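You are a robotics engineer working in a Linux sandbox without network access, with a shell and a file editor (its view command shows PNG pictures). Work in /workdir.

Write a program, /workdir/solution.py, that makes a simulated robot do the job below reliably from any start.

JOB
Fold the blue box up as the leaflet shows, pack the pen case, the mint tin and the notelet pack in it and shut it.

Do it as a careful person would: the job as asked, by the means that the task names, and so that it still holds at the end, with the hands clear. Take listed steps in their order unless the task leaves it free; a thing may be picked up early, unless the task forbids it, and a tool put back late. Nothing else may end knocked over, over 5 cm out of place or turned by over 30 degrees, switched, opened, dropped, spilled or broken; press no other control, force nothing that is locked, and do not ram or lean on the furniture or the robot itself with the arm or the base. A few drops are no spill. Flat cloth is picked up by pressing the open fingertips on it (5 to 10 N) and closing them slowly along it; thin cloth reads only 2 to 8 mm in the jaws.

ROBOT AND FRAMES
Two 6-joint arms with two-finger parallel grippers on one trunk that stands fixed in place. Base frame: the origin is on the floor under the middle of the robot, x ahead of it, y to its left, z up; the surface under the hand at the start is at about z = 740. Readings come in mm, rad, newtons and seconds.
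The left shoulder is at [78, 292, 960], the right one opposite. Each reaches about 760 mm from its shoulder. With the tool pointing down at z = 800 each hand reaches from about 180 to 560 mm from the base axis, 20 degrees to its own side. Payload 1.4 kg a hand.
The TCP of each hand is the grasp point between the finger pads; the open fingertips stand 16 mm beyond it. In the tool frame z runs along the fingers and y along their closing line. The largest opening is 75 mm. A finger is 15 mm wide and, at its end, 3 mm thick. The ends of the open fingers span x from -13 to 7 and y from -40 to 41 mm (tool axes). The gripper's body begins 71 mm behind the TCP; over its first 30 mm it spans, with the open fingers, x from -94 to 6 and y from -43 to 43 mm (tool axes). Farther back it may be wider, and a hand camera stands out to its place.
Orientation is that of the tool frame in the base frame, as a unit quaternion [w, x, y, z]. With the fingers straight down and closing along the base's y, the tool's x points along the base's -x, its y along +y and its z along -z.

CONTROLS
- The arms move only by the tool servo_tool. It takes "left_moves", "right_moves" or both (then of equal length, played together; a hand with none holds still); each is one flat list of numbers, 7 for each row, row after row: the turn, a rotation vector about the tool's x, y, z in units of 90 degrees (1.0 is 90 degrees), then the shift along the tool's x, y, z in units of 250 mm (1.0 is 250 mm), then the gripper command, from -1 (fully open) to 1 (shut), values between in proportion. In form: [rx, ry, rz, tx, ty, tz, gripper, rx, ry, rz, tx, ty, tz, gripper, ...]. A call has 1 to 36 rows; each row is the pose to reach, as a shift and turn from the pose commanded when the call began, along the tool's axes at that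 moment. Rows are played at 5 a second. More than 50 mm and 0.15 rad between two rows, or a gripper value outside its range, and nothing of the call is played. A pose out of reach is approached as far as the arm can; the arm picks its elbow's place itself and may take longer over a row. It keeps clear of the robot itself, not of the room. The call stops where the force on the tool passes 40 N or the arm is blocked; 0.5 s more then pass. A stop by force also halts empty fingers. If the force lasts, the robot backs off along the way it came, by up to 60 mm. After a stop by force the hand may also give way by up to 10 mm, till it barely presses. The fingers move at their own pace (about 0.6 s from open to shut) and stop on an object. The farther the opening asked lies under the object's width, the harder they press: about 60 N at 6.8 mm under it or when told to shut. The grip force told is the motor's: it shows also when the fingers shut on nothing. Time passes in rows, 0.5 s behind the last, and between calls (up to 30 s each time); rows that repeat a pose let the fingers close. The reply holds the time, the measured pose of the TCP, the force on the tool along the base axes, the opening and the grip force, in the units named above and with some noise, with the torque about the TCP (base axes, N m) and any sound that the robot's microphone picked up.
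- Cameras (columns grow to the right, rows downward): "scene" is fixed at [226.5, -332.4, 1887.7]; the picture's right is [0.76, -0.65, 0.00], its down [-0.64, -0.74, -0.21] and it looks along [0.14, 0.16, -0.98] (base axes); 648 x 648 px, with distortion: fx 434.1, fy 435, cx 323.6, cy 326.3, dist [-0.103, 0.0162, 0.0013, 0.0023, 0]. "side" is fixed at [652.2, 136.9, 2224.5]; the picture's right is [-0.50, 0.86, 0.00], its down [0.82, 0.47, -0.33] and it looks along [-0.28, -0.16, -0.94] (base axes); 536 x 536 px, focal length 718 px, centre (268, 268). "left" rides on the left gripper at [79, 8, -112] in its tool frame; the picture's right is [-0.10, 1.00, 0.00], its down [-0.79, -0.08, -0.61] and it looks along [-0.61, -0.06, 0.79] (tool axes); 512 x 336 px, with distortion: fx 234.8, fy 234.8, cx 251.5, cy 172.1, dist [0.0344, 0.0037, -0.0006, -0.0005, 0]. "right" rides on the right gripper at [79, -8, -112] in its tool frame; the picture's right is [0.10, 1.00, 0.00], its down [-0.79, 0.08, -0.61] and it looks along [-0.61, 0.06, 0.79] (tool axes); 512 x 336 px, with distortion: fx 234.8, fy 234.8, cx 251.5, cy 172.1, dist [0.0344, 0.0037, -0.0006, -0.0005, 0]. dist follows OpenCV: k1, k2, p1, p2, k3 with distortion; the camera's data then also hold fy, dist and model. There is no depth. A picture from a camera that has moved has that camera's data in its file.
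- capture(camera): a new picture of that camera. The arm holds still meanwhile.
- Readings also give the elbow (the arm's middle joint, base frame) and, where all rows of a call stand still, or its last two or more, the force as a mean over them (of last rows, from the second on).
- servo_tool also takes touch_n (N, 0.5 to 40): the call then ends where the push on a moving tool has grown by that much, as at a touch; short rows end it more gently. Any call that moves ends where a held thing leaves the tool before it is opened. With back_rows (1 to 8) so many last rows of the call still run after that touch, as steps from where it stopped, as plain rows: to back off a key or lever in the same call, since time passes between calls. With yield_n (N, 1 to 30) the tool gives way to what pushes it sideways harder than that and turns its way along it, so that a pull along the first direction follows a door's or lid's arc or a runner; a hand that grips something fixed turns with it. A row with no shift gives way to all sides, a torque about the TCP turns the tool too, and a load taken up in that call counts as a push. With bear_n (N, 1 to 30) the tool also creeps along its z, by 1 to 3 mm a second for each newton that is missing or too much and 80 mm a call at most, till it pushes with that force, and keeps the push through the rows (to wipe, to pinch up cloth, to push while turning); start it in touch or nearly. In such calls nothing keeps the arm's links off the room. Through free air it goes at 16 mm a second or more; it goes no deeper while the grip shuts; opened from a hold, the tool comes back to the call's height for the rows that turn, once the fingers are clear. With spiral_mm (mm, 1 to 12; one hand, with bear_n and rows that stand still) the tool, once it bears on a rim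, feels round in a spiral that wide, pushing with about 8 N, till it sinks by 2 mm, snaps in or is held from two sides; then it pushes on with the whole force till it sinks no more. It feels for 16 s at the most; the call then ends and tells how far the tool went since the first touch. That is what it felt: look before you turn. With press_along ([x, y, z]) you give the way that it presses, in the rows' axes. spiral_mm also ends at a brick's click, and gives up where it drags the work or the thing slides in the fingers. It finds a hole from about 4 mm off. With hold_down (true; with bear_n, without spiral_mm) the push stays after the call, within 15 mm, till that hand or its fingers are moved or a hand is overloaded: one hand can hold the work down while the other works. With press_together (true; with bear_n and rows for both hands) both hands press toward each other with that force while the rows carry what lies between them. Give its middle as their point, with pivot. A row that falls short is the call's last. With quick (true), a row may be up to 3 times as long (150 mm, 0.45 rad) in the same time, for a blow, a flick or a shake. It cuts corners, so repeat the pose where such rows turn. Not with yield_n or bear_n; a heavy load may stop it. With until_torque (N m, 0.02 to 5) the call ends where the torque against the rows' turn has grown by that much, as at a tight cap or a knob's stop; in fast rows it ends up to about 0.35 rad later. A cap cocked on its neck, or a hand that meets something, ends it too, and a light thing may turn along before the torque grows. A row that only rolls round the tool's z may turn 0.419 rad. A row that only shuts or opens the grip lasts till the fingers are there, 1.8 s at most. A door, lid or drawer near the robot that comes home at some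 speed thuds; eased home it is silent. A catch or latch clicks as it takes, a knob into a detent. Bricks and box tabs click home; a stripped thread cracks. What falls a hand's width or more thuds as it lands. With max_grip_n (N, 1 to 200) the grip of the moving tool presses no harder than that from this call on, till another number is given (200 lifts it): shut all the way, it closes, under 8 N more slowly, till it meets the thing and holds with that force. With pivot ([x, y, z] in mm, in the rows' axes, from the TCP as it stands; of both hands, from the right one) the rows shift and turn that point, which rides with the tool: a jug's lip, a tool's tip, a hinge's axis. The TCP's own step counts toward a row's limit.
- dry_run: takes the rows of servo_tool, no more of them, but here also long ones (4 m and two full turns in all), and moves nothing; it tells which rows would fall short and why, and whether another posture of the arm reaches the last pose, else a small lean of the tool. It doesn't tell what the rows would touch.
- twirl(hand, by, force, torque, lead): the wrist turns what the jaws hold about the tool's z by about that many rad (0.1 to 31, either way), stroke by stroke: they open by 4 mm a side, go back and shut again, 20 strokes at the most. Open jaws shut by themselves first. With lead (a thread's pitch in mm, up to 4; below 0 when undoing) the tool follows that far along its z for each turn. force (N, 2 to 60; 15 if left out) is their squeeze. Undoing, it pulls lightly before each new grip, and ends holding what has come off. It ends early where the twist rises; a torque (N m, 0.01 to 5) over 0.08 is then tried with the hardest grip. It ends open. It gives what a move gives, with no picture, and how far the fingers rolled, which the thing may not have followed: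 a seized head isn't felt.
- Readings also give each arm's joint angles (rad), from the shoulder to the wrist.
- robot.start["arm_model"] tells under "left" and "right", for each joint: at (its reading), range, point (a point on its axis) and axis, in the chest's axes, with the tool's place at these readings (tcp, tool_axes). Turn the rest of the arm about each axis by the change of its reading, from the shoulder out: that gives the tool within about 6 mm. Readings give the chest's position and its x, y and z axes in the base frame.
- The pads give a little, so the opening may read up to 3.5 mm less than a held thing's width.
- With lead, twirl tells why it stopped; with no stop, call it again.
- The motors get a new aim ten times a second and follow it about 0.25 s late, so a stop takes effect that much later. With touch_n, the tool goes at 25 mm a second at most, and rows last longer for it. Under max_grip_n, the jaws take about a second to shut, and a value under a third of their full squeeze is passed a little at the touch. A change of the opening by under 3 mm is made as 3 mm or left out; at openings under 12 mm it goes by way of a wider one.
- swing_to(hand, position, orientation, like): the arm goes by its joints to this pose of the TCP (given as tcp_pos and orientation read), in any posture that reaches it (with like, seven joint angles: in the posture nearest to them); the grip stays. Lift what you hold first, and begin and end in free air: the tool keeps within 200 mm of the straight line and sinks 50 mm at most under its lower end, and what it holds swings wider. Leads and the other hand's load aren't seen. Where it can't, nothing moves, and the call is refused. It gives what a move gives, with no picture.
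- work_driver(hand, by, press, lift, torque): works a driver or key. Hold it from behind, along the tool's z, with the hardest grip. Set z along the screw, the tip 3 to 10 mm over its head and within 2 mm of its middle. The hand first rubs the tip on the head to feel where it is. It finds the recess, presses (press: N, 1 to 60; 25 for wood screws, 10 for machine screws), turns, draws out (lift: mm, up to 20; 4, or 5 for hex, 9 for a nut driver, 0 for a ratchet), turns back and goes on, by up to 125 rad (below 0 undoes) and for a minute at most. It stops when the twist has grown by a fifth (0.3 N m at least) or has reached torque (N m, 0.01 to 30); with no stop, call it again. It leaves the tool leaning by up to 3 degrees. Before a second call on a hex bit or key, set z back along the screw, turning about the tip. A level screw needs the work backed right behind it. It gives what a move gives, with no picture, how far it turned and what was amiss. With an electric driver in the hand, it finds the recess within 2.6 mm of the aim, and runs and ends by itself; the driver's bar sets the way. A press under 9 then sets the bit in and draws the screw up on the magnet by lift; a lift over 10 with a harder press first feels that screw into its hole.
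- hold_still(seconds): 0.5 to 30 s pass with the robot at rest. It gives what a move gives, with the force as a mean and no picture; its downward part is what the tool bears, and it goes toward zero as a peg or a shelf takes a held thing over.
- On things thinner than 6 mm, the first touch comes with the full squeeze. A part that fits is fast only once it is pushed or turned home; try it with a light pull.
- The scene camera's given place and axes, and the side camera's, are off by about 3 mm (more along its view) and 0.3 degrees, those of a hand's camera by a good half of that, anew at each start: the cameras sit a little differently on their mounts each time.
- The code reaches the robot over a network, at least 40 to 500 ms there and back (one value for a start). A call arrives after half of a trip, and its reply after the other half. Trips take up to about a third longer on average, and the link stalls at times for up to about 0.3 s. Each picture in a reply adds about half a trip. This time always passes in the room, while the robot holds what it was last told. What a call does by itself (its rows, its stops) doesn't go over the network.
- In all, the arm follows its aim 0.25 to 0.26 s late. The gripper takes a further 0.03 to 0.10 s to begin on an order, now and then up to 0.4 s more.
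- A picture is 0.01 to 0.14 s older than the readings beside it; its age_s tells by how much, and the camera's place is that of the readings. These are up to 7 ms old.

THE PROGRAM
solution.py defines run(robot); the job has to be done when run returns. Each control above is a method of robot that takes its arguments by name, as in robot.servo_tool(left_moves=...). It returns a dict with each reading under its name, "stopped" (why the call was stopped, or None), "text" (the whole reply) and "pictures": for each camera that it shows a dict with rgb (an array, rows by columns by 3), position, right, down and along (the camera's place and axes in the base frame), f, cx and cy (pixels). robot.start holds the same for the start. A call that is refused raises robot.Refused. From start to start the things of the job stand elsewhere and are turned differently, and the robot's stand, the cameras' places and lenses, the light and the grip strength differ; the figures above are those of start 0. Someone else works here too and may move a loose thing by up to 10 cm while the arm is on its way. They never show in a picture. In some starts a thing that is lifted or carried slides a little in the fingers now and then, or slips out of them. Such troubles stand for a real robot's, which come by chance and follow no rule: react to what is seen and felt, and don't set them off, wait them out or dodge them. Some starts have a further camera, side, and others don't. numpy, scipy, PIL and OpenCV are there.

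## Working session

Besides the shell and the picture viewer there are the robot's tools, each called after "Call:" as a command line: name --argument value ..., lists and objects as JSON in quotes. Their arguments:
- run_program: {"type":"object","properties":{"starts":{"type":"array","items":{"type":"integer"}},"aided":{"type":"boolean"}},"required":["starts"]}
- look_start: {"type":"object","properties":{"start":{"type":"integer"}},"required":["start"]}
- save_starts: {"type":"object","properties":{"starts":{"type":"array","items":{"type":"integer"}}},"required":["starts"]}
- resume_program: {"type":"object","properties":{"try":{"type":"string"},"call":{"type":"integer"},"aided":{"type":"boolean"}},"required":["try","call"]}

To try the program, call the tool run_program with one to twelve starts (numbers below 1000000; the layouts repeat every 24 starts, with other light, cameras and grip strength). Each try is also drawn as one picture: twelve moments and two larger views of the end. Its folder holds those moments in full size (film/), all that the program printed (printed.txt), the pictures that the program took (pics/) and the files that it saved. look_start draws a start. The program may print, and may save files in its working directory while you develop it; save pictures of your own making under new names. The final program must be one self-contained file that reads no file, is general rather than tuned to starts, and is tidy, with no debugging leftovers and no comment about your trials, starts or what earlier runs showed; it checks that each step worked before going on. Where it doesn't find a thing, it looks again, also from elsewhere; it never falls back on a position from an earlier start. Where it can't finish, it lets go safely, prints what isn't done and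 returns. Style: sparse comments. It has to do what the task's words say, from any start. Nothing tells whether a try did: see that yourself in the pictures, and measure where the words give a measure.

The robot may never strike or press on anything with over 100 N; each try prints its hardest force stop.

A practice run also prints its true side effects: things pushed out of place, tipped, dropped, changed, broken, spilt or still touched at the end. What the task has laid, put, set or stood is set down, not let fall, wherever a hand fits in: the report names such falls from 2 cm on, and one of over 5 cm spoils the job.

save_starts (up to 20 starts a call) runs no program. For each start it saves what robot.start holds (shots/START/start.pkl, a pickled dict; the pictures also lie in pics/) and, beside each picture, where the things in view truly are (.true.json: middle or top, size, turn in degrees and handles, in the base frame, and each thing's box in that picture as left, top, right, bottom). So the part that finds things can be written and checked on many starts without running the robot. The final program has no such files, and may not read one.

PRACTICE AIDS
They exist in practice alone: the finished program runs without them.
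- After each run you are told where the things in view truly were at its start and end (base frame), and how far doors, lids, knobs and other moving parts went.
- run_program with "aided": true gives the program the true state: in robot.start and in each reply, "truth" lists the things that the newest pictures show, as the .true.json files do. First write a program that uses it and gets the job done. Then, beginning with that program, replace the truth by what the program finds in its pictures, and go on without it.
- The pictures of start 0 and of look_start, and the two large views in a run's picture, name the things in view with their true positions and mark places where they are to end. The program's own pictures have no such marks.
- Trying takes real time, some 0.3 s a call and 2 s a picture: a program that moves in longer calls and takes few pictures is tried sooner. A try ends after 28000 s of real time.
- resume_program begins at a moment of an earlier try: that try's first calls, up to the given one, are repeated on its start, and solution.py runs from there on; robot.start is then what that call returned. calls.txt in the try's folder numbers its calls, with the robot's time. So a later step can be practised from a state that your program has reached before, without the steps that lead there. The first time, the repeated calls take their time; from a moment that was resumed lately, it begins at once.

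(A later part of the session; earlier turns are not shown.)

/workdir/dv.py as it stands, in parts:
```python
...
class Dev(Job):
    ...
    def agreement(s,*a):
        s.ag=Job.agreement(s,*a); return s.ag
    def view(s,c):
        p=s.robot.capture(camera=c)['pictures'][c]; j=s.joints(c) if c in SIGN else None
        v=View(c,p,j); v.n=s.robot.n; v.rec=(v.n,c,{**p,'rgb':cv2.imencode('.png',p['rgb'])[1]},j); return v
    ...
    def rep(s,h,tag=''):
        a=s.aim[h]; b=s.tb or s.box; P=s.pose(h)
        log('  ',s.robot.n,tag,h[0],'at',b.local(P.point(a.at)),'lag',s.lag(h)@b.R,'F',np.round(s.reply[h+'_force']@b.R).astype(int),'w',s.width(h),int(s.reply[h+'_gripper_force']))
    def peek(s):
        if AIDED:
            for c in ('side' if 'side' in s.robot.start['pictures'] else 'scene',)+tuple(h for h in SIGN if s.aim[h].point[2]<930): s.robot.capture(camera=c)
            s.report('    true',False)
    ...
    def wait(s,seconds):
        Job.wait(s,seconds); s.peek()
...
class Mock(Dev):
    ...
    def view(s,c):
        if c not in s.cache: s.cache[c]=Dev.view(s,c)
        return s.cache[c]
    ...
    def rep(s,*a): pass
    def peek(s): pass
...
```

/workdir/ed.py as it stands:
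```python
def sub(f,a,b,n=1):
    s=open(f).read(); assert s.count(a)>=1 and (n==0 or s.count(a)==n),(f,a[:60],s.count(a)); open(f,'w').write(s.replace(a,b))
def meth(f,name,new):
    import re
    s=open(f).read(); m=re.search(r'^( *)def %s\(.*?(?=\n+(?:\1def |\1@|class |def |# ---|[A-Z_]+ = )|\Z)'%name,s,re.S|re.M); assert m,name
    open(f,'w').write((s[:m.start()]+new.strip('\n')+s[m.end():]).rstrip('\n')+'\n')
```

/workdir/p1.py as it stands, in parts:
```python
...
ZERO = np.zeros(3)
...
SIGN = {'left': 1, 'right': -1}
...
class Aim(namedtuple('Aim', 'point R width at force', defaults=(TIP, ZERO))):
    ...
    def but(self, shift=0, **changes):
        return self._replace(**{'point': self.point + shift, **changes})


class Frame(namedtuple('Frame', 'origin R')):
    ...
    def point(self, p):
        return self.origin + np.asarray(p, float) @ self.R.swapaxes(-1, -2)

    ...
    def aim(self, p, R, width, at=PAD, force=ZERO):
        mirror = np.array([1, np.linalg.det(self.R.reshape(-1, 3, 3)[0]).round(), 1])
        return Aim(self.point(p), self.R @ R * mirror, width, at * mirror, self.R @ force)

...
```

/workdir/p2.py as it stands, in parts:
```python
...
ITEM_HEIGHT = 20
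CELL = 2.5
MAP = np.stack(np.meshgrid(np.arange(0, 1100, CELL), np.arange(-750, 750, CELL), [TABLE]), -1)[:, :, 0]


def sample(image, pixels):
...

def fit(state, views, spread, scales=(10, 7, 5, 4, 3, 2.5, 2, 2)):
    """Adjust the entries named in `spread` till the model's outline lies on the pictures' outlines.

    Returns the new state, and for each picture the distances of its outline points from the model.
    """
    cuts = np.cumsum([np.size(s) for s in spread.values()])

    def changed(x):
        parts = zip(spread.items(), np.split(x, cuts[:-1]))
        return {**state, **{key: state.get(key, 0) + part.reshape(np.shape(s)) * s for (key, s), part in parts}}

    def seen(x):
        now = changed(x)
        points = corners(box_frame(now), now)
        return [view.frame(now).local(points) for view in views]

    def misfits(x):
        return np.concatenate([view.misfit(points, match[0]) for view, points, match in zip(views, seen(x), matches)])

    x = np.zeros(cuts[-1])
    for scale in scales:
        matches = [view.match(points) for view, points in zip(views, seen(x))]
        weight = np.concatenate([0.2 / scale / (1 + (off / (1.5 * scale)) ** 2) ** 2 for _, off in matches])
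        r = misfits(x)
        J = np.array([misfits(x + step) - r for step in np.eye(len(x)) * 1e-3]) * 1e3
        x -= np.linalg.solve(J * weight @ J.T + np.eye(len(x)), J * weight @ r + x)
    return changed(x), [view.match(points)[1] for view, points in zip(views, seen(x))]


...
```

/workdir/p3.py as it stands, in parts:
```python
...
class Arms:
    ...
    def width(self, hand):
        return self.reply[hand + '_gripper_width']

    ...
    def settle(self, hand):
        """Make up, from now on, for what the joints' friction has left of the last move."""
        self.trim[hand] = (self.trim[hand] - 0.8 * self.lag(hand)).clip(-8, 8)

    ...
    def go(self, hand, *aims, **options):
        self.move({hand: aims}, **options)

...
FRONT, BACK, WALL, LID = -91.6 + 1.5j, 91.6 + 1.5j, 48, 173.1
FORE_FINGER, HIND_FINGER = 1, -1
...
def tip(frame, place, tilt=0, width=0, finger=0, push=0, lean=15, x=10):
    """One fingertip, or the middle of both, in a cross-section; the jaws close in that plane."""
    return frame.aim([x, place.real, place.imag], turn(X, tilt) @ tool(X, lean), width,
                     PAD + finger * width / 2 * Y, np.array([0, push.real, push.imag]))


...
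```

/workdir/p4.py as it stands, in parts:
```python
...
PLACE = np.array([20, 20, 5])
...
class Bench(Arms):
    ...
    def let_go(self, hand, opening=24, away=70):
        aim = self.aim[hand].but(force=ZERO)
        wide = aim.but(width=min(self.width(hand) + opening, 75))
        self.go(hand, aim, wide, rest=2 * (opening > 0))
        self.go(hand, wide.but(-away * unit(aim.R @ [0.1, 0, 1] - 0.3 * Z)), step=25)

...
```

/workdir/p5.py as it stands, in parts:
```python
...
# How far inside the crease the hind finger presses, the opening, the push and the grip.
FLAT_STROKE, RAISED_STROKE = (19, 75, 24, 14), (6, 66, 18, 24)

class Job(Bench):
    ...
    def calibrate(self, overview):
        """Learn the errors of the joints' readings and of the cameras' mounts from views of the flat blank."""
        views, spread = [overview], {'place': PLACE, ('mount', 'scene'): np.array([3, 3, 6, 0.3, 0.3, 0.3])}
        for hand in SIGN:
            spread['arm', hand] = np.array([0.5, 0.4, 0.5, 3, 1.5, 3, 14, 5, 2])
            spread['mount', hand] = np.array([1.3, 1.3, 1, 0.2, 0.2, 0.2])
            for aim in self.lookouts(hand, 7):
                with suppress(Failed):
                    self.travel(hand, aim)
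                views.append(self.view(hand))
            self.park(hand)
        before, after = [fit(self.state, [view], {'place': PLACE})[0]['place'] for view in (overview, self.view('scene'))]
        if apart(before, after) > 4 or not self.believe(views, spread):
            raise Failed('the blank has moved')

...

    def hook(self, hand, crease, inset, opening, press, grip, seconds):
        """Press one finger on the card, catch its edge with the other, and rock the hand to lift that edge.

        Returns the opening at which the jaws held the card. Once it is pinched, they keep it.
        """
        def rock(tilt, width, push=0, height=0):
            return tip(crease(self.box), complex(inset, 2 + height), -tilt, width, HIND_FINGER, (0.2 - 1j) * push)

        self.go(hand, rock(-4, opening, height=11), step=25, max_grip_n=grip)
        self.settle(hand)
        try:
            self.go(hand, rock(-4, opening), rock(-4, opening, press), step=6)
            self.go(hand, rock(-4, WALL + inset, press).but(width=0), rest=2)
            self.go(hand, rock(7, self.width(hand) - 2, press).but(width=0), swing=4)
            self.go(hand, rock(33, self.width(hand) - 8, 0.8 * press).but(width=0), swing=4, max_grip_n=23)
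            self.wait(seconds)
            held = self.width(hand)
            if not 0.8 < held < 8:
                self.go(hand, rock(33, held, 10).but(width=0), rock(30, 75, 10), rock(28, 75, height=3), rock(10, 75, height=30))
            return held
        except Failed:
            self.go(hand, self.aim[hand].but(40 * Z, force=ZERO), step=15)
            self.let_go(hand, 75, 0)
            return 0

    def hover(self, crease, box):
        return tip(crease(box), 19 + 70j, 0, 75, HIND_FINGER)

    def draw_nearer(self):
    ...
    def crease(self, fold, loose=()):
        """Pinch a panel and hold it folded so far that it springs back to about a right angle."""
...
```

```bash
cd /workdir && cat dv.py; cat mk.sh sm.sh lg.sh ed.py
```

```text
import pickle, builtins, os, glob, traceback, time, sys
np.set_printoptions(precision=1,suppress=True,linewidth=200)
def log(*a):
    with open('log.txt','a') as f: builtins.print(*[round(float(x),1) if isinstance(x,(float,np.floating)) else x for x in a],file=f)
BASEPIV={'back wall':(0,91.6),'front wall':(0,-91.6),'left side':(-96.5,0),'right side':(96.5,0)}
def short(k): return k if isinstance(k,str) else k[0][0]+''.join('+' if v>0 else '-' for v in k[1:])
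class Spy:
    def __init__(s,robot,n=0): s.r=robot; s.n=n; s.start=robot.start; s.Refused=robot.Refused; s.T={}; s.t=0
    def __getattr__(s,k):
        def f(**kw):
            r=getattr(s.r,k)(**kw); s.n+=1; s.t=r.get('time',s.t)
            if k=='capture': s.T.update({t['name']:t for t in r.get('truth',[])})
            else: s.T={}
            if k!='capture':
                x=[l for l in r['text'].split('\n') if l and not l.startswith(('time','left_','right_','chest')) and 'joints allow' not in l and 'stops so far' not in l and 'held still' not in l]
                if x: log('  !!',s.n,[l[:150] for l in x])
            return r
        return f
class Dev(Job):
    trace=False; shown={}; tb=None
    def truth(s):
        T=s.robot.T; m=s.state['mirror']; out={}
        if 'blue box' in T:
            A=[(0,0)];B=[T['blue box']['centre'][:2]]
            for n,p in BASEPIV.items():
                if 'blue box '+n in T: A.append(p);B.append(T['blue box '+n]['pivot'][:2])
            A=np.array(A);B=np.array(B);a=A-A.mean(0);b=B-B.mean(0); y=rad(T['blue box']['yaw'])
            th=np.arctan2((a[:,0]*b[:,1]-a[:,1]*b[:,0]).sum()+3300*np.sin(y),(a*b).sum()+3300*np.cos(y)); o=B.mean(0)-rotation(th*Z)[:2,:2]@A.mean(0)
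            out['place']=np.array([o[0],o[1]*m,(deg(th) if m>0 else 180-deg(th))%360]); out['tilt']=T['blue box'].get('tilt',0); s.tb=s.at(out['place'])
        N={'front':'front wall','top':'wall top','inner':'inner wall','back':'back wall','lid':'lid','flap':'lid flap'}
        for k in(1,-1):
            w='right' if k*m>0 else 'left'; N['side',k]=w+' side'; N['wing',k]=w+' lid wing'; N['ear',k,1]=w+' back ear'; N['ear',k,-1]=w+' front ear'
        out.update({k:T['blue box '+n]['now'] for k,n in N.items() if 'blue box '+n in T})
        return out
    def report(s,tag,est=True):
        t=s.truth(); w=[]
        if t:
            for k,v in t.items():
                if k=='place': continue
                e=s.state.get(k,0); bad=est and k!='tilt' and abs(e-v)>4
                if abs(v-s.shown.get(k,0))>1.9 or bad: w.append('%s=%.0f'%(short(k),v)+('(%.0f)'%e if bad else '')); s.shown[k]=v
            log('  ',tag,s.robot.n,t.get('place'),*(['err',s.state['place']-t['place']] if est and 'place' in t else []),*w)
        else:
            for k in PANELS:
                if abs(s.state.get(k,0)-s.shown.get(k,0))>1.9: s.shown[k]=s.state[k]; w.append('%s~%.0f'%(short(k),s.state[k]))
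            log('  ',tag,s.robot.n,s.state['place'],*w)
    def agreement(s,*a):
        s.ag=Job.agreement(s,*a); return s.ag
    def view(s,c):
        p=s.robot.capture(camera=c)['pictures'][c]; j=s.joints(c) if c in SIGN else None
        v=View(c,p,j); v.n=s.robot.n; v.rec=(v.n,c,{**p,'rgb':cv2.imencode('.png',p['rgb'])[1]},j); return v
    def believe(s,views,spread,**g):
        with open('looks.pkl','ab') as f: pickle.dump((s.robot.n,{**s.state,**g},spread,[v.rec for v in views],s.truth()),f)
        ok=Job.believe(s,views,spread,**g); s.report('look %.2f'%s.ag); return ok
    def rep(s,h,tag=''):
        a=s.aim[h]; b=s.tb or s.box; P=s.pose(h)
        log('  ',s.robot.n,tag,h[0],'at',b.local(P.point(a.at)),'lag',s.lag(h)@b.R,'F',np.round(s.reply[h+'_force']@b.R).astype(int),'w',s.width(h),int(s.reply[h+'_gripper_force']))
    def peek(s):
        if AIDED:
            for c in ('side' if 'side' in s.robot.start['pictures'] else 'scene',)+tuple(h for h in SIGN if s.aim[h].point[2]<930): s.robot.capture(camera=c)
            s.report('    true',False)
    def move(s,paths,**k):
        fr=[f.name for f in traceback.extract_stack()][-3:-1]; who=fr[0] if fr[1]=='go' else fr[1]
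        if s.trace and who not in('travel','park','approach','let_go','hold_down','pinch','straddle'):
            n=max(map(len,paths.values()))
            for i in range(n):
                Job.move(s,{h:[p[min(i,len(p)-1)]] for h,p in paths.items()},**{**k,'rest':k.get('rest',0)*(i==n-1)})
                for h in paths: s.rep(h,who)
                s.peek()
        else:
            Job.move(s,paths,**k)
            if who not in('travel','park','approach','let_go'):
                for h in paths: s.rep(h,who)
    def wait(s,seconds):
        Job.wait(s,seconds); s.peek()
    def withdraw(s):
        e=sys.exc_info()[1]
        if e: log('FAILED',s.robot.n,e,[f.name for f in traceback.extract_tb(e.__traceback__)][1:]); s.peek()
        Job.withdraw(s)
_find=find_item
def find_item(state,view,name,level=0):
    it,e=_find(state,view,name,level); t=JOB.robot.T.get(name)
    log('   item',JOB.robot.n,name,view.camera,level,it and it.origin[:2],it and deg(np.arctan2(it.R[1,0],it.R[0,0]))%180,'e',e,*(['true',t['centre'],t['yaw']%180,t['tilt']] if t else []))
    return it,e
class Mock(Dev):
    def believe(s,views,spread,**g):
        if g:
            import dev; o,th=dev.flatpose(s.robot.r.T); s.state['place']=np.array([*o,deg(th)%360])
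        return True
    def view(s,c):
        if c not in s.cache: s.cache[c]=Dev.view(s,c)
        return s.cache[c]
    def check_grip(s,*a): pass
    def draw_nearer(s): Job.draw_nearer(s); s.state['place']=s.state['place']+(s.work-s.state['place']).clip(-80,80)*[1,1,0]; log('  drawn')
    def fold_side(s):
        try: Job.fold_side(s)
        except Failed: Job.fold_side(s)
    def rep(s,*a): pass
    def peek(s): pass
    def lag(s,h): return ZERO
    def hook(s,*a,**k): Job.hook(s,*a,**k); s.clicks=1; return 2
    def locate(s,name): t=s.robot.r.T[name]; s.last=standing(*t['centre'][:2],t['yaw'],1); return s.last
    def pick(s,name,*a): s.last=s.items[name]; return Job.pick(s,name,*a)
    def put(s,name,hand,grasp,spot,away): s.last=spot(s.box); log('  put',name,hand,grasp,s.last.origin[:2]); Job.put(s,name,hand,grasp,spot,away)
    def choose(s,ways,aims,**k):
        h,p=Job.choose(s,ways,aims,**k); e=s.ease(h,*aims(p))
        if e<6: log('  tight',s.step,e,h,[getattr(a,'args',a) for a in p.args if not isinstance(a,dict)])
        return h,p
    def play(s,rows,o):
        m=min((s.ease(h,a),margin(a.joints(h)),h) for r in rows for h,a in r.items())
        if m[0]<1: log('  LOW',s.step,[f.name for f in traceback.extract_stack()][-6:-3],*m)
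        Job.play(s,rows,o)
def run(robot):
    global JOB,AIDED,find_item
    mock=hasattr(robot,'mock') and robot.mock is True; AIDED='truth' in robot.start; first=0; states={}
    if mock:
        j=Mock(Spy(robot)); j.cache={}; find_item=lambda *a:(j.last,0); log('=========',robot.layout)
    elif RESUME:
        first=RESUME[1]; n,d=pickle.load(open('/workdir/runs/%s/states.pkl'%RESUME[0],'rb'))[first]
        j=Dev.__new__(Dev); j.__dict__.update(pickle.loads(d)); j.__dict__.setdefault('ends',(-490,490));j.__dict__.setdefault('laden',None);j.__dict__.setdefault('packing',np.array([390,110,176]));j.__dict__.setdefault('open_sides',[1,-1]); j.robot=Spy(robot,n); j.robot.start={**robot.start,'pictures':j.cams}; AIDED=j.aided
        j.aim={h:Aim(*a) for h,a in j.aim.items()}; j.items={k:Frame(*v) for k,v in j.items.items()}; j.leaflet=Frame(*j.leaflet)
    else: j=Dev(Spy(robot)); j.cams=list(robot.start['pictures']); j.aided=AIDED
    JOB=j; t0=time.time()
    def save(k):
        d={a:b for a,b in j.__dict__.items() if a not in('robot','tb')}; d['reply']={a:b for a,b in j.reply.items() if a!='pictures'}
        d.update(aim={h:tuple(a) for h,a in j.aim.items()},items={a:tuple(b) for a,b in j.items.items()},leaflet=tuple(j.leaflet))
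        states[k]=j.robot.n,pickle.dumps(d); pickle.dump(states,open('states.pkl','wb'))
    try:
        for k,(what,step) in list(enumerate(j.steps()))[first:None if mock else STOP]:
            j.step=k; j.trace=k in TRACE and not mock
            if not mock:
                save(k)
                log('STEP',k,what,'call',j.robot.n,'t',int(j.robot.t),'real',int(time.time()-t0))
            step() if mock or k>=NORETRY else j.attempt(step)
            if k==0 and not mock: log('  calib',*[j.state['arm',h] for h in SIGN])
            if k==1: log('  plan',j.work,j.turned,'edge',j.edge,'leaflet',j.leaflet.origin[:2],j.leaflet_width)
        else:
            if not mock and STOP: save(STOP)
            log('END ok',j.robot.n,'t',int(j.robot.t),'real',int(time.time()-t0))
        j.peek()
        if 'extra' in globals() and not mock: j.trace=False; log('STEP 90 extra'); extra(j)
        if STOP is None: j.park(*SIGN); j.robot.hold_still(seconds=20); j.shown={}; j.peek()
    except Failed as e: log('GAVE UP',j.step,j.robot.n,e,[f.name for f in traceback.extract_tb(e.__traceback__)][1:]); j.peek()
    except Exception: log('CRASH',j.step,traceback.format_exc()[-700:])
#!/bin/bash
# usage: mk.sh 'STOP=10;TRACE=(15,)'
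cd /workdir; cat p1.py p2.py p3.py p4.py p5.py > lib.py; (cat lib.py; echo; echo "STOP=None;RESUME=None;TRACE=();NORETRY=99"; echo "$1"; cat dv.py) > solution.py
#!/bin/bash
# summary of a run number
for d in runs/$1_start*; do echo "== ${d#runs/}"; awk '/^STEP/{s=$2} /^FAILED|^GAVE|^CRASH|^END/{print s": "$0}' $d/log.txt | sed "s/'attempt', //; s/', '/ /g; s/; the commanded pose is now the measured one//" | cut -c1-${2:-170}; grep -q "^END" $d/log.txt && tail -1 $d/log.txt | sed 's/  */ /g'; done
#!/bin/bash
# lg.sh run_start from to : compact log between steps
sed -n "/^STEP $2 /,/^STEP $3 /p" /workdir/runs/$1/log.txt | sed -e 's/  */ /g; s/\[ /[/g; s/ \]/]/g; s/\. / /g; s/\.\]/]/g' | cut -c1-${4:-170}
def sub(f,a,b,n=1):
    s=open(f).read(); assert s.count(a)>=1 and (n==0 or s.count(a)==n),(f,a[:60],s.count(a)); open(f,'w').write(s.replace(a,b))
def meth(f,name,new):
    import re
    s=open(f).read(); m=re.search(r'^( *)def %s\(.*?(?=\n+(?:\1def |\1@|class |def |# ---|[A-Z_]+ = )|\Z)'%name,s,re.S|re.M); assert m,name
    open(f,'w').write((s[:m.start()]+new.strip('\n')+s[m.end():]).rstrip('\n')+'\n')
```

```bash
cd /workdir && cat mock.py; cat hk.py; ls runs | tail -30
```

```text
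import sys,runpy,os,numpy as np,dev,p1
from p1 import forward,inverse,rotation,SIGN
class M:
    Refused=RuntimeError; mock=True
    def __init__(s,n):
        s.start=dev.start(n); s.T=dev.truth(n); s.start['truth']=list(s.T.values()); s.layout=n
        s.p={h:forward(h,np.delete(s.start[h+'_joint angles'],2))[:2] for h in SIGN}; s.w={h:75 for h in SIGN}; s.n=0; s.t=0
    def rep(s):
        r=dict(s.start); r['text']=''; s.n+=1; r['time']=s.t
        for h in SIGN: r[h+'_joint angles']=np.insert(inverse(h,*s.p[h]),2,0); r[h+'_tcp_pos']=s.p[h][0]; r[h+'_gripper_width']=s.w[h]
        return r
    def servo_tool(s,**k):
        for h in SIGN:
            if h+'_moves' in k:
                m=np.reshape(k[h+'_moves'],(-1,7)); p,R=s.p[h]; r=m[-1]; m0=np.r_[np.zeros((1,7)),m]
                assert np.linalg.norm(np.diff(m0,axis=0)[:,3:6],axis=1).max()<0.2 and len(m)<=36
                assert max(np.linalg.norm(p1.rotvec(rotation(a[:3]*np.pi/2).T@rotation(b[:3]*np.pi/2))) for a,b in zip(m0,m))<0.15
                s.p[h]=(p+R@r[3:6]*250,R@rotation(r[:3]*np.pi/2)); s.w[h]=(1-r[6])*37.5
        s.t+=len(m)/5+.7
        return s.rep()
    def swing_to(s,**k): return s.rep()
    def capture(s,camera): return s.start
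    def hold_still(s,seconds): assert .5<=seconds<=30; s.t+=seconds; return s.rep()
if __name__=='__main__':
    src=os.path.abspath('solution.py'); os.makedirs('/tmp/mock',exist_ok=True); os.chdir('/tmp/mock')
    if os.path.exists('log.txt'): os.remove('log.txt')
    for n in (range(24) if sys.argv[1]=='all' else map(int,sys.argv[1:])):
        m=M(n); runpy.run_path(src)['run'](m); print('mock ok',n,'calls',m.n,'time',int(m.t))
# compact view of hook strokes: width/grip:true angle
import sys,re
for run in sys.argv[1:]:
    ang={}; line=''; inh=False
    for l in open('runs/%s/log.txt'%run):
        for k,v in re.findall(r' (s[+-]|top)=(-?\d+)',l): ang[k]=v; ang['last']=v
        if 'look' in l or l.startswith('STEP'):
            if line: print(line,'->',ang.get('last'),re.findall(r'\[[^]]*\]',l)[:1]); line=''
            if l.startswith('STEP'): ang['last']=0
        elif ' hook ' in l:
            m=re.search(r'w ([\d.]+) (\d+)',l); w=float(m[1])
            if not line: line=run[-7:]+' '+l.split()[0]
            inh=w<73 and not 65<w<67 or int(m[2])>0
            if inh: line+=' %.0f/%s'%(w,m[2])
        elif 'true' in l and line and inh: line+=':%s'%ang.get('last')
        elif '!!' in l and line: line+=' STOP'
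044_start12
044_start5
044_start9
045_start0
045_start5
045_start9
046_start9
047_start0
047_start5
047_start9
048_start5
049_start5
050_start5
051_start5
052_start5
053_start5
054_start5
055_start5
056_start0
056_start1
056_start12
056_start15
056_start19
056_start2
056_start20
056_start3
056_start4
056_start6
056_start8
056_start9
```

```bash
cd /workdir && ./sm.sh 056 150; ./lg.sh 056_start12 15 16 200 | head -50
```

```text
== 056_start0
22: END ok 618 t 968 real 1759
 true 624 [399. 117. 178.2] front=89 top=85 inner=94 back=88 lid=94 flap=86 s+=90 w+=89 s-=90 w-=90
== 056_start1
13: FAILED 413 the tabs do not click ['roll_front']
22: END ok 650 t 919 real 1638
 true 656 [396.6 134.6 182.1] front=90 top=81 inner=98 back=88 lid=94 flap=86 s+=90 s-=90 w-=89
== 056_start12
5: FAILED 86 no hand reaches it ['fold_side lift_side choose']
15: FAILED 440 the arm fell short ['raise_back go move move']
15: FAILED 455 the box does not look as it should ['raise_back hold_tray straddle approach look']
15: FAILED 470 the box does not look as it should ['raise_back hold_tray straddle approach look']
15: GAVE UP 15 485 the box does not look as it should ['raise_back hold_tray straddle approach look']
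== 056_start15
3: FAILED 74 the mint tin does not lie where it should ['make_room put']
5: FAILED 112 no hand reaches it ['fold_side lift_side choose']
19: FAILED 550 the pen case has gone ['pack pick inspect']
22: END ok 641 t 1159 real 1826
 true 647 [399.4 127.2 181.1] front=89 top=87 inner=93 back=88 lid=95 flap=85 s+=90 w+=89 s-=90 w-=89
== 056_start19
5: FAILED 175 its edge does not come up ['fold_side lift_side']
5: FAILED 291 its edge does not come up ['fold_side lift_side']
5: FAILED 368 the box does not look as it should ['fold_side bring_blank straddle approach look']
5: GAVE UP 5 380 it does not get there ['fold_side bring_blank']
== 056_start2
22: END ok 603 t 939 real 1702
 true 609 [395.8 112. 180.6] front=89 top=88 inner=91 back=88 lid=95 flap=85 s+=90 w+=88 s-=90 w-=89
== 056_start20
20: FAILED 567 stopped in row 1 (left hand): the held thing left the tool ['pack put travel go move move']
22: END ok 644 t 899 real 1675
 true 650 None front=89 top=88 inner=91 back=90 lid=91 flap=89 s+=89 w+=89 s-=89 w-=89
== 056_start3
22: END ok 606 t 939 real 1631
 true 612 None front=89 top=85 inner=94 back=88 lid=94 flap=85 s+=90 w+=88 s-=90 w-=89
== 056_start4
13: FAILED 383 stopped in row 2 (left hand): the force on the tool passed its limit at 40 N (the readings are from after the stop) ['roll_front go mov
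22: END ok 615 t 1053 real 1742
 true 621 [409.2 125. 181.2] front=89 top=85 inner=94 back=88 lid=95 flap=85 s+=90 w+=88 s-=90 w-=89
== 056_start6
22: END ok 560 t 942 real 1657
 true 566 None front=89 top=87 inner=92 back=88 lid=95 flap=85 s+=90 w+=89 s-=90 w-=90
== 056_start8
5: FAILED 174 its edge does not come up ['fold_side lift_side']
16: FAILED 523 the arm fell short ['fold_wing crease straddle go move move']
22: END ok 700 t 1001 real 1799
 true 706 None front=89 top=85 inner=94 back=88 lid=94 flap=86 s+=90 w+=88 s-=90 w-=90
== 056_start9
19: FAILED 543 the pen case has gone ['pack pick inspect']
20: FAILED 577 the fingers do not hold it ['pack pick pinch check_grip']
20: FAILED 605 the mint tin does not lie where it should ['pack put']
22: END ok 681 t 1079 real 1760
 true 687 [399.2 118. 180.6] front=89 top=86 inner=93 back=88 lid=95 flap=85 s+=90 s-=90 w-=89
STEP 15 fold the back wall up call 423 t 728 real 1219
 look 0.96 426 [394.4 22.4 177.2] err [10.9 -15.7 -1.4] top=89 inner=90 s-=89
 428 straddle l at [-5 -73.2 33.3] lag [-1.2 -0 3.3] F [0 1 1] w 36.1 0
 429 straddle l at [-4.6 -73.5 22.1] lag [-0.8 -0.2 0.1] F [-2 2 0] w 36.1 0
 430 pinch l at [-4.4 -72.8 21.7] lag [-0.5 0.4 -0.3] F [1 0 0] w 8.7 55
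 431 hold_tray l at [-3.7 -73 21.5] lag [0.2 0.2 -0.5] F [-1 1 7] w 8.7 55
 432 drag l at [-0.2 -171 21.3] lag [-3 4.8 -0.7] F [1 2 2] w 8.7 55
 look 0.94 434 [397.2 118.8 181.8] err [13.3 -15.6 -1.4]
 437 raise_back l at [-8.2 -80.7 22.1] lag [-3.1 -2.4 -0.4] F [-3 1 0] w 8.7 55
 438 raise_back r at [4.6 316.8 65.9] lag [-0.1 1.7 -1.5] F [-3 1 1] w 74.9 0
 439 raise_back l at [-6.3 -74.5 21.2] lag [-1.3 -2.1 -0.8] F [1 -2 4] w 8.7 54
 !! 440 ['right hand out of reach, approached as far as the arm can: row 16 (row 16: the arm would meet the other arm; short by 13.0 mm and 0.035 rad)']
FAILED 440 the arm fell short ['raise_back', 'go', 'move', 'move']
 true 442 [397.3 120.4 182.7] lid=16
 look 0.73 452 [388.2 308 180.6] err [16.3 -15.5 0.1] back=35(0) lid=2
 look 0.59 455 [388.2 308 180.6] err [16.3 -15.5 0.1] back=35(0)
FAILED 455 the box does not look as it should ['raise_back', 'hold_tray', 'straddle', 'approach', 'look']
 true 457 [388.2 308 180.6]
 look 0.73 467 [388.2 308 180.6] err [16.4 -15 0.1] back=35(0)
 look 0.61 470 [388.2 308 180.6] err [16.4 -15 0.1] back=35(0)
FAILED 470 the box does not look as it should ['raise_back', 'hold_tray', 'straddle', 'approach', 'look']
 true 472 [388.2 308 180.6]
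 look 0.77 482 [388.2 308 180.6] err [16.8 -14 0.9] back=35(0)
 look 0.61 485 [388.2 308 180.6] err [16.8 -14 0.9] back=35(0)
GAVE UP 15 485 the box does not look as it should ['attempt', 'raise_back', 'hold_tray', 'straddle', 'approach', 'look']
 true 487 [388.2 308 180.6]
```

```bash
cd /workdir && python3 hk.py 056_start0 056_start1 056_start2 056_start3 056_start4 056_start6 056_start8 056_start9 056_start12 056_start15 056_start19 056_start20 | sed 's/\[.*//' | cut -c1-130
```

```text
_start0 80 62/11 62/16 26/0:6 -> 6 
_start0 93 62/8 60/13 43/18:40 -> 18 
_start0 106 49/4 41/20 36/17:60 -> 32 
_start0 119 46/4 23/3 3/24:116:116 -> 68 
_start0 169 67/9 66/12 STOP 0/1 -> 7 
_start0 182 67/9 65/10 STOP 4/0 -> 15 
_start0 195 44/21 41/20 STOP STOP 0/22 -> 34 
_start0 209 45/3 2/48 3/25:119:119 -> 69 
_start0 346 66/11 64/15 34/0:0 -> 0 
_start0 359 66/9 65/13 24/0:0 -> 0 
_start0 372 65/14 65/10 43/8:7 -> 1 
_start1 78 62/6 59/11 28/0:8 -> 8 
_start1 91 62/6 59/11 43/18:41 -> 18 
_start1 104 43/15 40/21 36/19:53 -> 27 
_start1 117 41/8 11/2 3/23:117:117 -> 68 
_start1 167 63/10 62/12 STOP 0/0 -> 5 
_start1 180 66/5 62/11 STOP 0/14 -> 13 
_start1 193 STOP -> 13 
_start1 203 45/16 37/21 STOP STOP 0/38 -> 27 
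_start1 217 47/0 34/20 24/20:120:120 -> 70 
_start1 345 65/11 64/14 30/0:3 -> 87 
_start1 358 65/7 63/7 42/14:10 -> 87 
_start2 84 67/9 66/13 0/14:11 -> 11 
_start2 97 54/6 45/20 41/19:50 -> 25 
_start2 110 51/1 40/20 35/16:113 -> 59 
_start2 123 48/6 24/0 2/23:121:121 -> 70 
_start2 172 63/9 62/12 STOP 0/0 -> 12 
_start2 185 45/19 43/18 STOP 0/43 -> 23 
_start2 198 42/10 39/20 STOP STOP 0/18 -> 37 
_start2 212 15/3 3/24 4/26:119:119 -> 69 
_start2 354 64/11 63/15 47/13:5 -> 0 
_start3 75 66/7 65/13 31/0:6 -> 6 
_start3 88 51/7 46/18 43/19:43 -> 20 
_start3 101 51/5 42/19 36/20:64 -> 34 
_start3 114 51/5 26/4 3/26:117:117 -> 69 
_start3 163 66/8 65/8 STOP 0/15 -> 13 
_start3 176 68/6 65/10 STOP 0/4 -> 22 
_start3 189 46/11 40/22 31/23:72 -> 39 
_start3 202 16/3 2/50 3/26:121:121 -> 70 
_start3 344 66/7 64/9 47/12:0 -> 0 
_start3 357 64/11 62/13 42/18:6 -> 2 
_start4 62 STOP STOP 64/6 STOP 63/7 STOP 28/0 STOP:4 STOP STOP -> 4 
_start4 75 STOP STOP 65/11 STOP 64/13 STOP 43/20 STOP:35 STOP STOP -> 16 
_start4 88 STOP STOP 51/5 STOP 44/24 STOP 40/18 STOP:55 STOP STOP -> 28 
_start4 101 STOP STOP 42/0 STOP 38/19 STOP STOP 2/25 STOP:118 STOP STOP:118 STOP STOP STOP -> 70 
_start4 154 STOP STOP 64/9 STOP 64/12 STOP STOP 0/17 STOP STOP STOP STOP -> 11 
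_start4 167 STOP STOP 63/12 STOP 61/13 STOP STOP 17/12 STOP STOP STOP STOP -> 29 
_start4 183 STOP STOP 50/4 STOP 38/16 STOP 20/13 STOP:121 STOP STOP:121 STOP STOP STOP -> 71 
_start4 321 STOP STOP 66/7 STOP 65/10 STOP 36/0 STOP:0 STOP STOP -> 0 
_start4 334 STOP STOP 66/9 STOP 65/11 STOP 47/17 STOP:8 STOP STOP -> 1 
_start6 61 64/9 63/14 20/0:9 -> 9 
_start6 74 44/15 42/20 39/19:49 -> 25 
_start6 87 46/4 39/19 26/14:118:118 -> 70 
_start6 137 66/8 63/11 STOP 0/32 -> 11 
_start6 150 65/10 63/10 STOP 5/0 -> 18 
_start6 163 42/17 39/19 STOP 7/0 -> 36 
_start6 176 27/3 2/40 3/26:121:121 -> 70 
_start6 313 64/10 63/12 42/15:6 -> 1 
_start8 78 70/12 65/0 STOP 0/0 -> 0 
_start8 91 68/12 50/0 0/42:0 -> 0 
_start8 104 69/9 23/0 0/11:0 -> 0 
_start8 117 67/7 64/11 3/0:2 -> 2 
_start8 130 STOP -> 2 
_start8 140 68/11 67/12 STOP 0/42 -> 10 
_start8 153 66/10 63/10 STOP 10/0 -> 18 
_start8 166 44/18 40/15 31/17:66 -> 35 
_start8 191 42/3 14/1 3/25:120:120 -> 70 
_start8 241 66/9 65/13 24/0:0 -> 0 
_start8 254 65/5 62/8 0/0:9 -> 9 
_start8 267 66/4 63/10 STOP 12/0 -> 17 
_start8 280 51/4 42/19 37/15:61 -> 32 
_start8 293 47/5 24/4 3/24:117:117 -> 68 
_start8 425 64/10 63/13 41/12:10 -> 3 
_start9 76 62/4 57/12 0/23:0 -> 0 
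_start9 89 60/3 40/0 0/12:0 -> 0 
_start9 102 60/2 16/0 0/14:0 -> 0 
_start9 115 60/13 58/13 22/0:6 -> 6 
_start9 128 62/6 59/9 44/20:39 -> 16 
_start9 141 45/5 42/19 37/14:59 -> 31 
_start9 154 39/12 14/2 3/24:118:118 -> 69 
_start9 203 65/9 64/13 STOP 0/13 -> 12 
_start9 216 66/9 64/9 STOP 4/0 -> 21 
_start9 229 41/19 39/21 37/20:65 -> 35 
_start9 242 26/4 2/37 3/24:122:122 -> 71 
_start9 374 65/6 63/11 42/15:7 -> 1 
start12 103 55/17 50/15 43/20:41 -> 19 
start12 116 49/12 40/21 37/20:69 -> 37 
start12 129 32/4 10/13 2/22:122:122 -> 71 
start12 193 64/7 63/10 STOP 0/41 -> 8 
start12 206 65/6 61/13 STOP 14/0 -> 18 
start12 219 46/4 43/21 38/19:61 -> 33 
start12 232 68/0 65/0 34/8 12/3 4/25:118:118 -> 69 
start12 365 67/9 66/12 22/0:87 -> 87 
start15 129 67/14 66/12 49/2:40 -> 19 
start15 142 46/9 41/19 36/17:68 -> 37 
start15 155 43/0 17/2 3/25:118:118 -> 69 
start15 205 65/9 64/12 STOP 0/18 -> 11 
start15 218 65/9 63/8 STOP 0/0 -> 20 
start15 231 48/3 41/20 35/19:65 -> 35 
start15 244 67/0 45/4 19/3 3/26:118:118 -> 69 
start15 377 66/11 65/15 47/5:0 -> 0 
start19 79 63/6 46/0 0/11:0 -> 0 
start19 92 61/7 59/11 13/0:0 -> 0 
start19 105 61/5 40/0 0/35:0 -> 0 
start19 118 62/9 33/0 0/0:0 -> 0 
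start19 131 STOP -> 0 
start19 141 64/9 49/0 0/41:0 -> 0 
start19 154 63/11 12/0 0/0:0 -> 0 
start19 167 63/11 61/12 13/0:0 -> 0 
start19 192 62/12 43/0 STOP 0/0 -> 0 
start19 205 63/5 48/0 STOP 0/0 -> 0 
start19 218 63/5 59/12 0/10:0 -> 0 
start19 231 63/12 49/0 0/41:0 -> 0 
start19 244 61/8 59/8 18/0:0 -> 1 
start19 257 63/9 60/12 0/0:3 -> 3 
start19 270 64/1 61/9 19/0:5 -> 5 
start19 283 63/9 62/10 25/0:8 -> 8 
start19 308 63/5 59/11 42/19:37 -> 16 
start19 321 64/5 58/9 41/15:54 -> 28 
start19 334 47/1 36/15 32/20:74 -> 41 
start19 347 44/4 12/2 3/25:119:119 -> 70 
start20 60 66/10 65/14 34/0:11 -> 11 
start20 73 67/11 65/11 STOP 25/0 -> 18 
start20 86 65/11 63/11 43/18:52 -> 26 
start20 99 46/8 39/19 32/18:75 -> 41 
start20 112 46/5 26/3 2/23:122:122 -> 72 
start20 177 STOP 52/0 -> 0 
start20 188 66/8 65/11 43/0 STOP 0/0 -> 15 
start20 202 51/6 STOP 20/12 -> 15 
start20 214 51/5 44/24 42/19:54 -> 27 
start20 227 51/6 40/20 35/15:118:118 -> 68 
start20 360 66/7 64/11 22/0:0 -> 0 
start20 373 66/8 65/15 47/2:6 -> 0 
```

```bash
cd /workdir && for r in 1:193 8:130 19:131 20:177; do s=${r%:*}; n=${r#*:}; grep -A3 -E "^ +$n hook" runs/056_start$s/log.txt | sed 's/  */ /g' | cut -c1-200; echo; done; grep '!!' runs/056_start4/log.txt | sed -n '1,6p' | cut -c1-220; ./lg.sh 056_start19 5 6 | head -32
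```

```text
 193 hook l at [-89.1 -73.3 15.8] lag [-0.4 -0.1 2.8] F [-2 1 0] w 66.1 0
 !! 194 ['stopped in row 4 (left hand): the force on the tool passed its limit at 40 N (the readings are from after the stop); the commanded pose is now the mea']
 195 hook l at [-117.7 -65.8 34.5] lag [ 3.1 0.4 -7.1] F [ 0 -2 0] w 66.1 0
 look 0.91 201 [400.2 23.4 179.2] err [-4.5 -9.7 -1.2]

 130 hook r at [-72.2 20.4 14.1] lag [2.7 1.6 1.1] F [6 3 1] w 75.0 0
 !! 131 ['stopped in row 4 (right hand): the force on the tool passed its limit at 40 N (the readings are from after the stop); the commanded pose is now the me']
 132 hook r at [-109.1 15.9 34.7] lag [ 1.4 2.3 -6.1] F [-3 -2 -2] w 75.0 0
 look 0.92 138 [353.4 -58.8 169. ] err [-4.3 -6.2 -0.9]

 131 hook r at [-68.9 35.8 13.7] lag [ 2.2 -0.2 0.7] F [ 1 -1 0] w 75.1 0
 !! 132 ['stopped in row 4 (right hand): the force on the tool passed its limit at 40 N (the readings are from after the stop); the commanded pose is now the me']
 133 hook r at [-105.1 34.2 34.8] lag [ 3.4 2.9 -6.1] F [ 0 0 -2] w 75.1 0
 look 0.95 139 [341.8 -84. 173. ] err [ -9.5 -19.8 -2.7]

 177 hook r at [ 77.1 -21.6 16.3] lag [-0.2 -0.4 3.3] F [0 5 2] w 74.9 0
 178 hook r at [ 76. -17.5 1.5] lag [-1.3 3.7 -0.5] F [ 1 2 26] w 74.9 0
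 !! 179 ['stopped in row 3 (right hand): the force on the tool passed its limit at 40 N (the readings are from after the stop); the commanded pose is now the me']
 180 hook r at [113.7 -22.8 38.3] lag [ 0. 4. -6.3] F [2 3 0] w 51.7 0

  !! 1 ['head pan, tilt: [-0.201, 1.049]']
  !! 3 ['head pan, tilt: [-0.201, 1.049]']
  !! 5 ['head pan, tilt: [-0.201, 1.049]']
  !! 6 ['head pan, tilt: [-0.201, 1.049]']
  !! 8 ['head pan, tilt: [-0.201, 1.049]']
  !! 10 ['head pan, tilt: [-0.201, 1.049]']
STEP 5 fold a side up call 73 t 116 real 212
 look 0.95 77 [343 -84.2 172.6] err [-9.4 -20.2 -2.6] s-=0(-4)
 79 hook r at [-67.5 34.7 14.4] lag [2.8 -0.1 1.4] F [2 1 1] w 75.1 0
 80 hook r at [-66.4 36.4 -5.7] lag [3.8 1.7 -7.7] F [2 0 20] w 74.8 0
 81 hook r at [-69.5 37.6 -7] lag [0.8 2.8 -9] F [1 2 21] w 63.2 6
 82 hook r at [-61 36.9 -7.4] lag [9.3 2.1 -9.4] F [-4 -1 20] w 46.2 0
 83 hook r at [-51.1 35.9 -12.5] lag [19.1 1.1 -14.5] F [0 2 19] w 0.0 11
 true 86 [346.2 -84.4 172.5]
 87 hook r at [-69.3 34.6 32.3] lag [-2.1 -0.3 0.3] F [-1 -1 -1] w 74.5 0
 look 0.93 90 [343 -84.6 172.6] err [-8 -21 -3.1] s-=0(-6)
 92 hook r at [-69.2 37.5 15.3] lag [2.4 1.5 2.3] F [2 1 0] w 74.5 0
 93 hook r at [-67.5 36 -5.3] lag [4.2 0 -7.3] F [1 -1 21] w 74.5 0
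 94 hook r at [-71.5 37.3 -7.3] lag [0.1 1.2 -9.3] F [-3 -1 20] w 61.2 7
 95 hook r at [-69.8 37 -7] lag [1.8 1 -9] F [-6 0 19] w 58.8 11
 96 hook r at [-57.2 36.4 -12.5] lag [14.4 0.4 -14.5] F [-5 0 13] w 12.9 0
 true 99 [346.2 -84.6 172.5]
 100 hook r at [-70.7 34.5 31.4] lag [-2.2 -1.8 -0.6] F [3 1 1] w 75.1 0
 look 0.93 103 [340 -83.8 173.1] err [-8.1 -20.5 -3.4] s-=0(-5)
 105 hook r at [-68.5 36.3 12.8] lag [2.7 0.5 -0.2] F [2 1 1] w 75.1 0
 106 hook r at [-67.9 37.7 -5.1] lag [3.3 1.8 -7.1] F [0 -1 20] w 74.8 0
 107 hook r at [-70.5 37.5 -7] lag [0.7 1.7 -9] F [-4 -2 19] w 61.2 5
 108 hook r at [-60.5 37.5 -7.6] lag [10.7 1.7 -9.6] F [-2 -1 20] w 40.1 0
 109 hook r at [-54.5 38 -12.3] lag [16.7 2.2 -14.3] F [-1 -1 17] w 0.0 35
 true 112 [344.6 -84 172.8]
 113 hook r at [-68.7 35.2 33.3] lag [-1.9 -0.6 1.3] F [3 3 0] w 75.1 0
 look 0.93 116 [340 -83.8 173.1] err [-8.3 -20.8 -3.3] s-=0(-4)
 118 hook r at [-67.4 36.5 14.4] lag [3.6 0.5 1.4] F [3 1 1] w 75.1 0
 119 hook r at [-68.3 37.2 -6.5] lag [2.8 1.1 -8.5] F [1 -1 21] w 74.8 0
 120 hook r at [-70.4 37 -7.7] lag [0.7 1 -9.7] F [-4 -1 20] w 61.5 9
 121 hook r at [-56.8 37.2 -8.4] lag [14.2 1.2 -10.4] F [-4 -1 19] w 33.3 0
 122 hook r at [-57.4 36.8 -10.5] lag [13.6 0.7 -12.5] F [-1 0 18] w 0.0 0
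 true 125 [344.6 -84 172.8]
```

```bash
cd /workdir && python3 - <<'E'
from ed import *
sub('p2.py',"def fit(state, views, spread, scales=(10, 7, 5, 4, 3, 2.5, 2, 2)):","def fit(state, views, spread, scales=FINE):")
sub('p2.py',"CELL = 2.5\n","CELL = 2.5\nFINE = 10, 7, 5, 4, 3, 2.5, 2, 2\nCOARSE = 20, 15, *FINE\n")
meth('p4.py','believe','''
    def believe(self, views, spread, scales=FINE, **guess):
        state = {**self.state, **guess}
        state = fit(state, [view for view in views if view.camera == 'scene'], {'place': PLACE}, COARSE)[0]
        state, offs = fit(state, views, spread, scales)
        agrees = self.agreement(state, views, offs) > 0.65
        if agrees:
            self.state.update(state)
        return agrees
''')
sub('p5.py',"not self.believe(views, spread):","not self.believe(views, spread, COARSE):")
sub('dv.py',"def believe(s,views,spread,**g):","def believe(s,views,spread,*a,**g):",2)
sub('dv.py',"Job.believe(s,views,spread,**g)","Job.believe(s,views,spread,*a,**g)")
sub('dv.py',"('time','left_','right_','chest')","('time','left_','right_','chest','head')")
sub('dv.py',"        Job.wait(s,seconds); s.peek()","""        Job.wait(s,seconds)
        if traceback.extract_stack()[-2].name=='hook': s.rep(min(SIGN,key=lambda h:s.aim[h].point[2]),'hook')
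        if seconds>2.5: s.peek()""")
meth('p5.py','hook','''
    def hook(self, hand, crease, inset, opening, press, grip, seconds):
        """Press one finger on the card, catch its edge with the other, and rock the hand to lift that edge.

        Returns the opening at which the jaws held the card. Once it is pinched, they keep it.
        """
        def rock(tilt, width, push=0, height=0):
            return tip(crease(self.box), complex(inset, 2 + height), -tilt, width, HIND_FINGER, push)

        down, inward = (0.1 - 1j) * press, (0.3 - 1j) * press
        self.go(hand, rock(-4, opening, height=11), step=25, max_grip_n=grip)
        self.settle(hand)
        try:
            self.go(hand, rock(-4, opening), rock(-4, opening, down / 2), rock(-4, opening, down), step=6)
            self.go(hand, rock(-4, WALL + inset, down).but(width=0), rest=1)
            self.wait(1.5)
            self.go(hand, rock(-3, self.width(hand), inward).but(width=0), rock(7, self.width(hand) - 2, inward).but(width=0), swing=4)
            self.go(hand, rock(33, self.width(hand) - 8, 0.8 * inward).but(width=0), swing=3, max_grip_n=23)
            self.wait(seconds)
            held = self.width(hand)
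            if not 0.8 < held < 8:
                self.go(hand, rock(33, held, -10j).but(width=0), rock(30, 75, -10j), rock(28, 75, height=3), rock(10, 75, height=30))
            return held
        except Failed:
            self.go(hand, self.aim[hand].but(40 * Z, force=ZERO), step=15)
            self.let_go(hand, 75, 0)
            return 0
''')
sub('p5.py',"(19, 75, 24, 14)","(19, 75, 24, 16)")
E
./mk.sh 'STOP=7' && time python3 mock.py 0 9 12 19 && grep -v '^   *item' /tmp/mock/log.txt | cut -c1-150 | head -40
```

```text
mock ok 0 calls 316 time 709
mock ok 9 calls 314 time 696
mock ok 12 calls 325 time 735
mock ok 19 calls 316 time 706
========= 0
  plan [390  10 176] [440 110 150] edge 157.5 leaflet [645.4 -43.7] 246.7
  put mint tin left (0, -15) [260. 320.]
  put notelet pack left (0, 0) [460. 320.]
  put pen case right (0, 15) [390.  65.]
  put mint tin left (0, 0) [432. 135.]
  put notelet pack left (0, 0) [348. 135.]
END ok 319 t 709 real 8
========= 9
  plan [390  10 176] [440 110 150] edge 257.5 leaflet [694.2 -64.9] 244.3
  put mint tin left (0, 0) [500. 400.]
  put notelet pack left (0, 0) [340. 400.]
  tight 5 5.6 right [1, -1, -75]
  put pen case right (0, 0) [ 390. -149.]
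  put mint tin left (0, 28) [432. -79.]
  put notelet pack left (0, 15) [348. -79.]
END ok 317 t 696 real 9
========= 12
  plan [410  10 172] [440 110 150] edge 310.0 leaflet [830.  164.6] 249.3
  put pen case right (0, 0) [ 500. -380.]
  put mint tin left (12, 42) [540. 440.]
  drawn
  put pen case right (0, 15) [410.  65.]
  put mint tin left (0, 0) [452. 135.]
  put notelet pack left (0, 0) [368. 135.]
END ok 328 t 735 real 11
========= 19
  plan [390  10 176] [430 110 150] edge 177.5 leaflet [ 561.4 -103. ] 237.0
  put mint tin left (0, 0) [400. 320.]
  put notelet pack left (0, -15) [260. 320.]
  put pen case right (0, 15) [390.  65.]
  put mint tin left (0, 0) [432. 135.]
  put notelet pack left (0, 0) [348. 135.]
END ok 319 t 706 real 9
real	0m38.547s
user	0m38.305s
sys	0m0.284s
```

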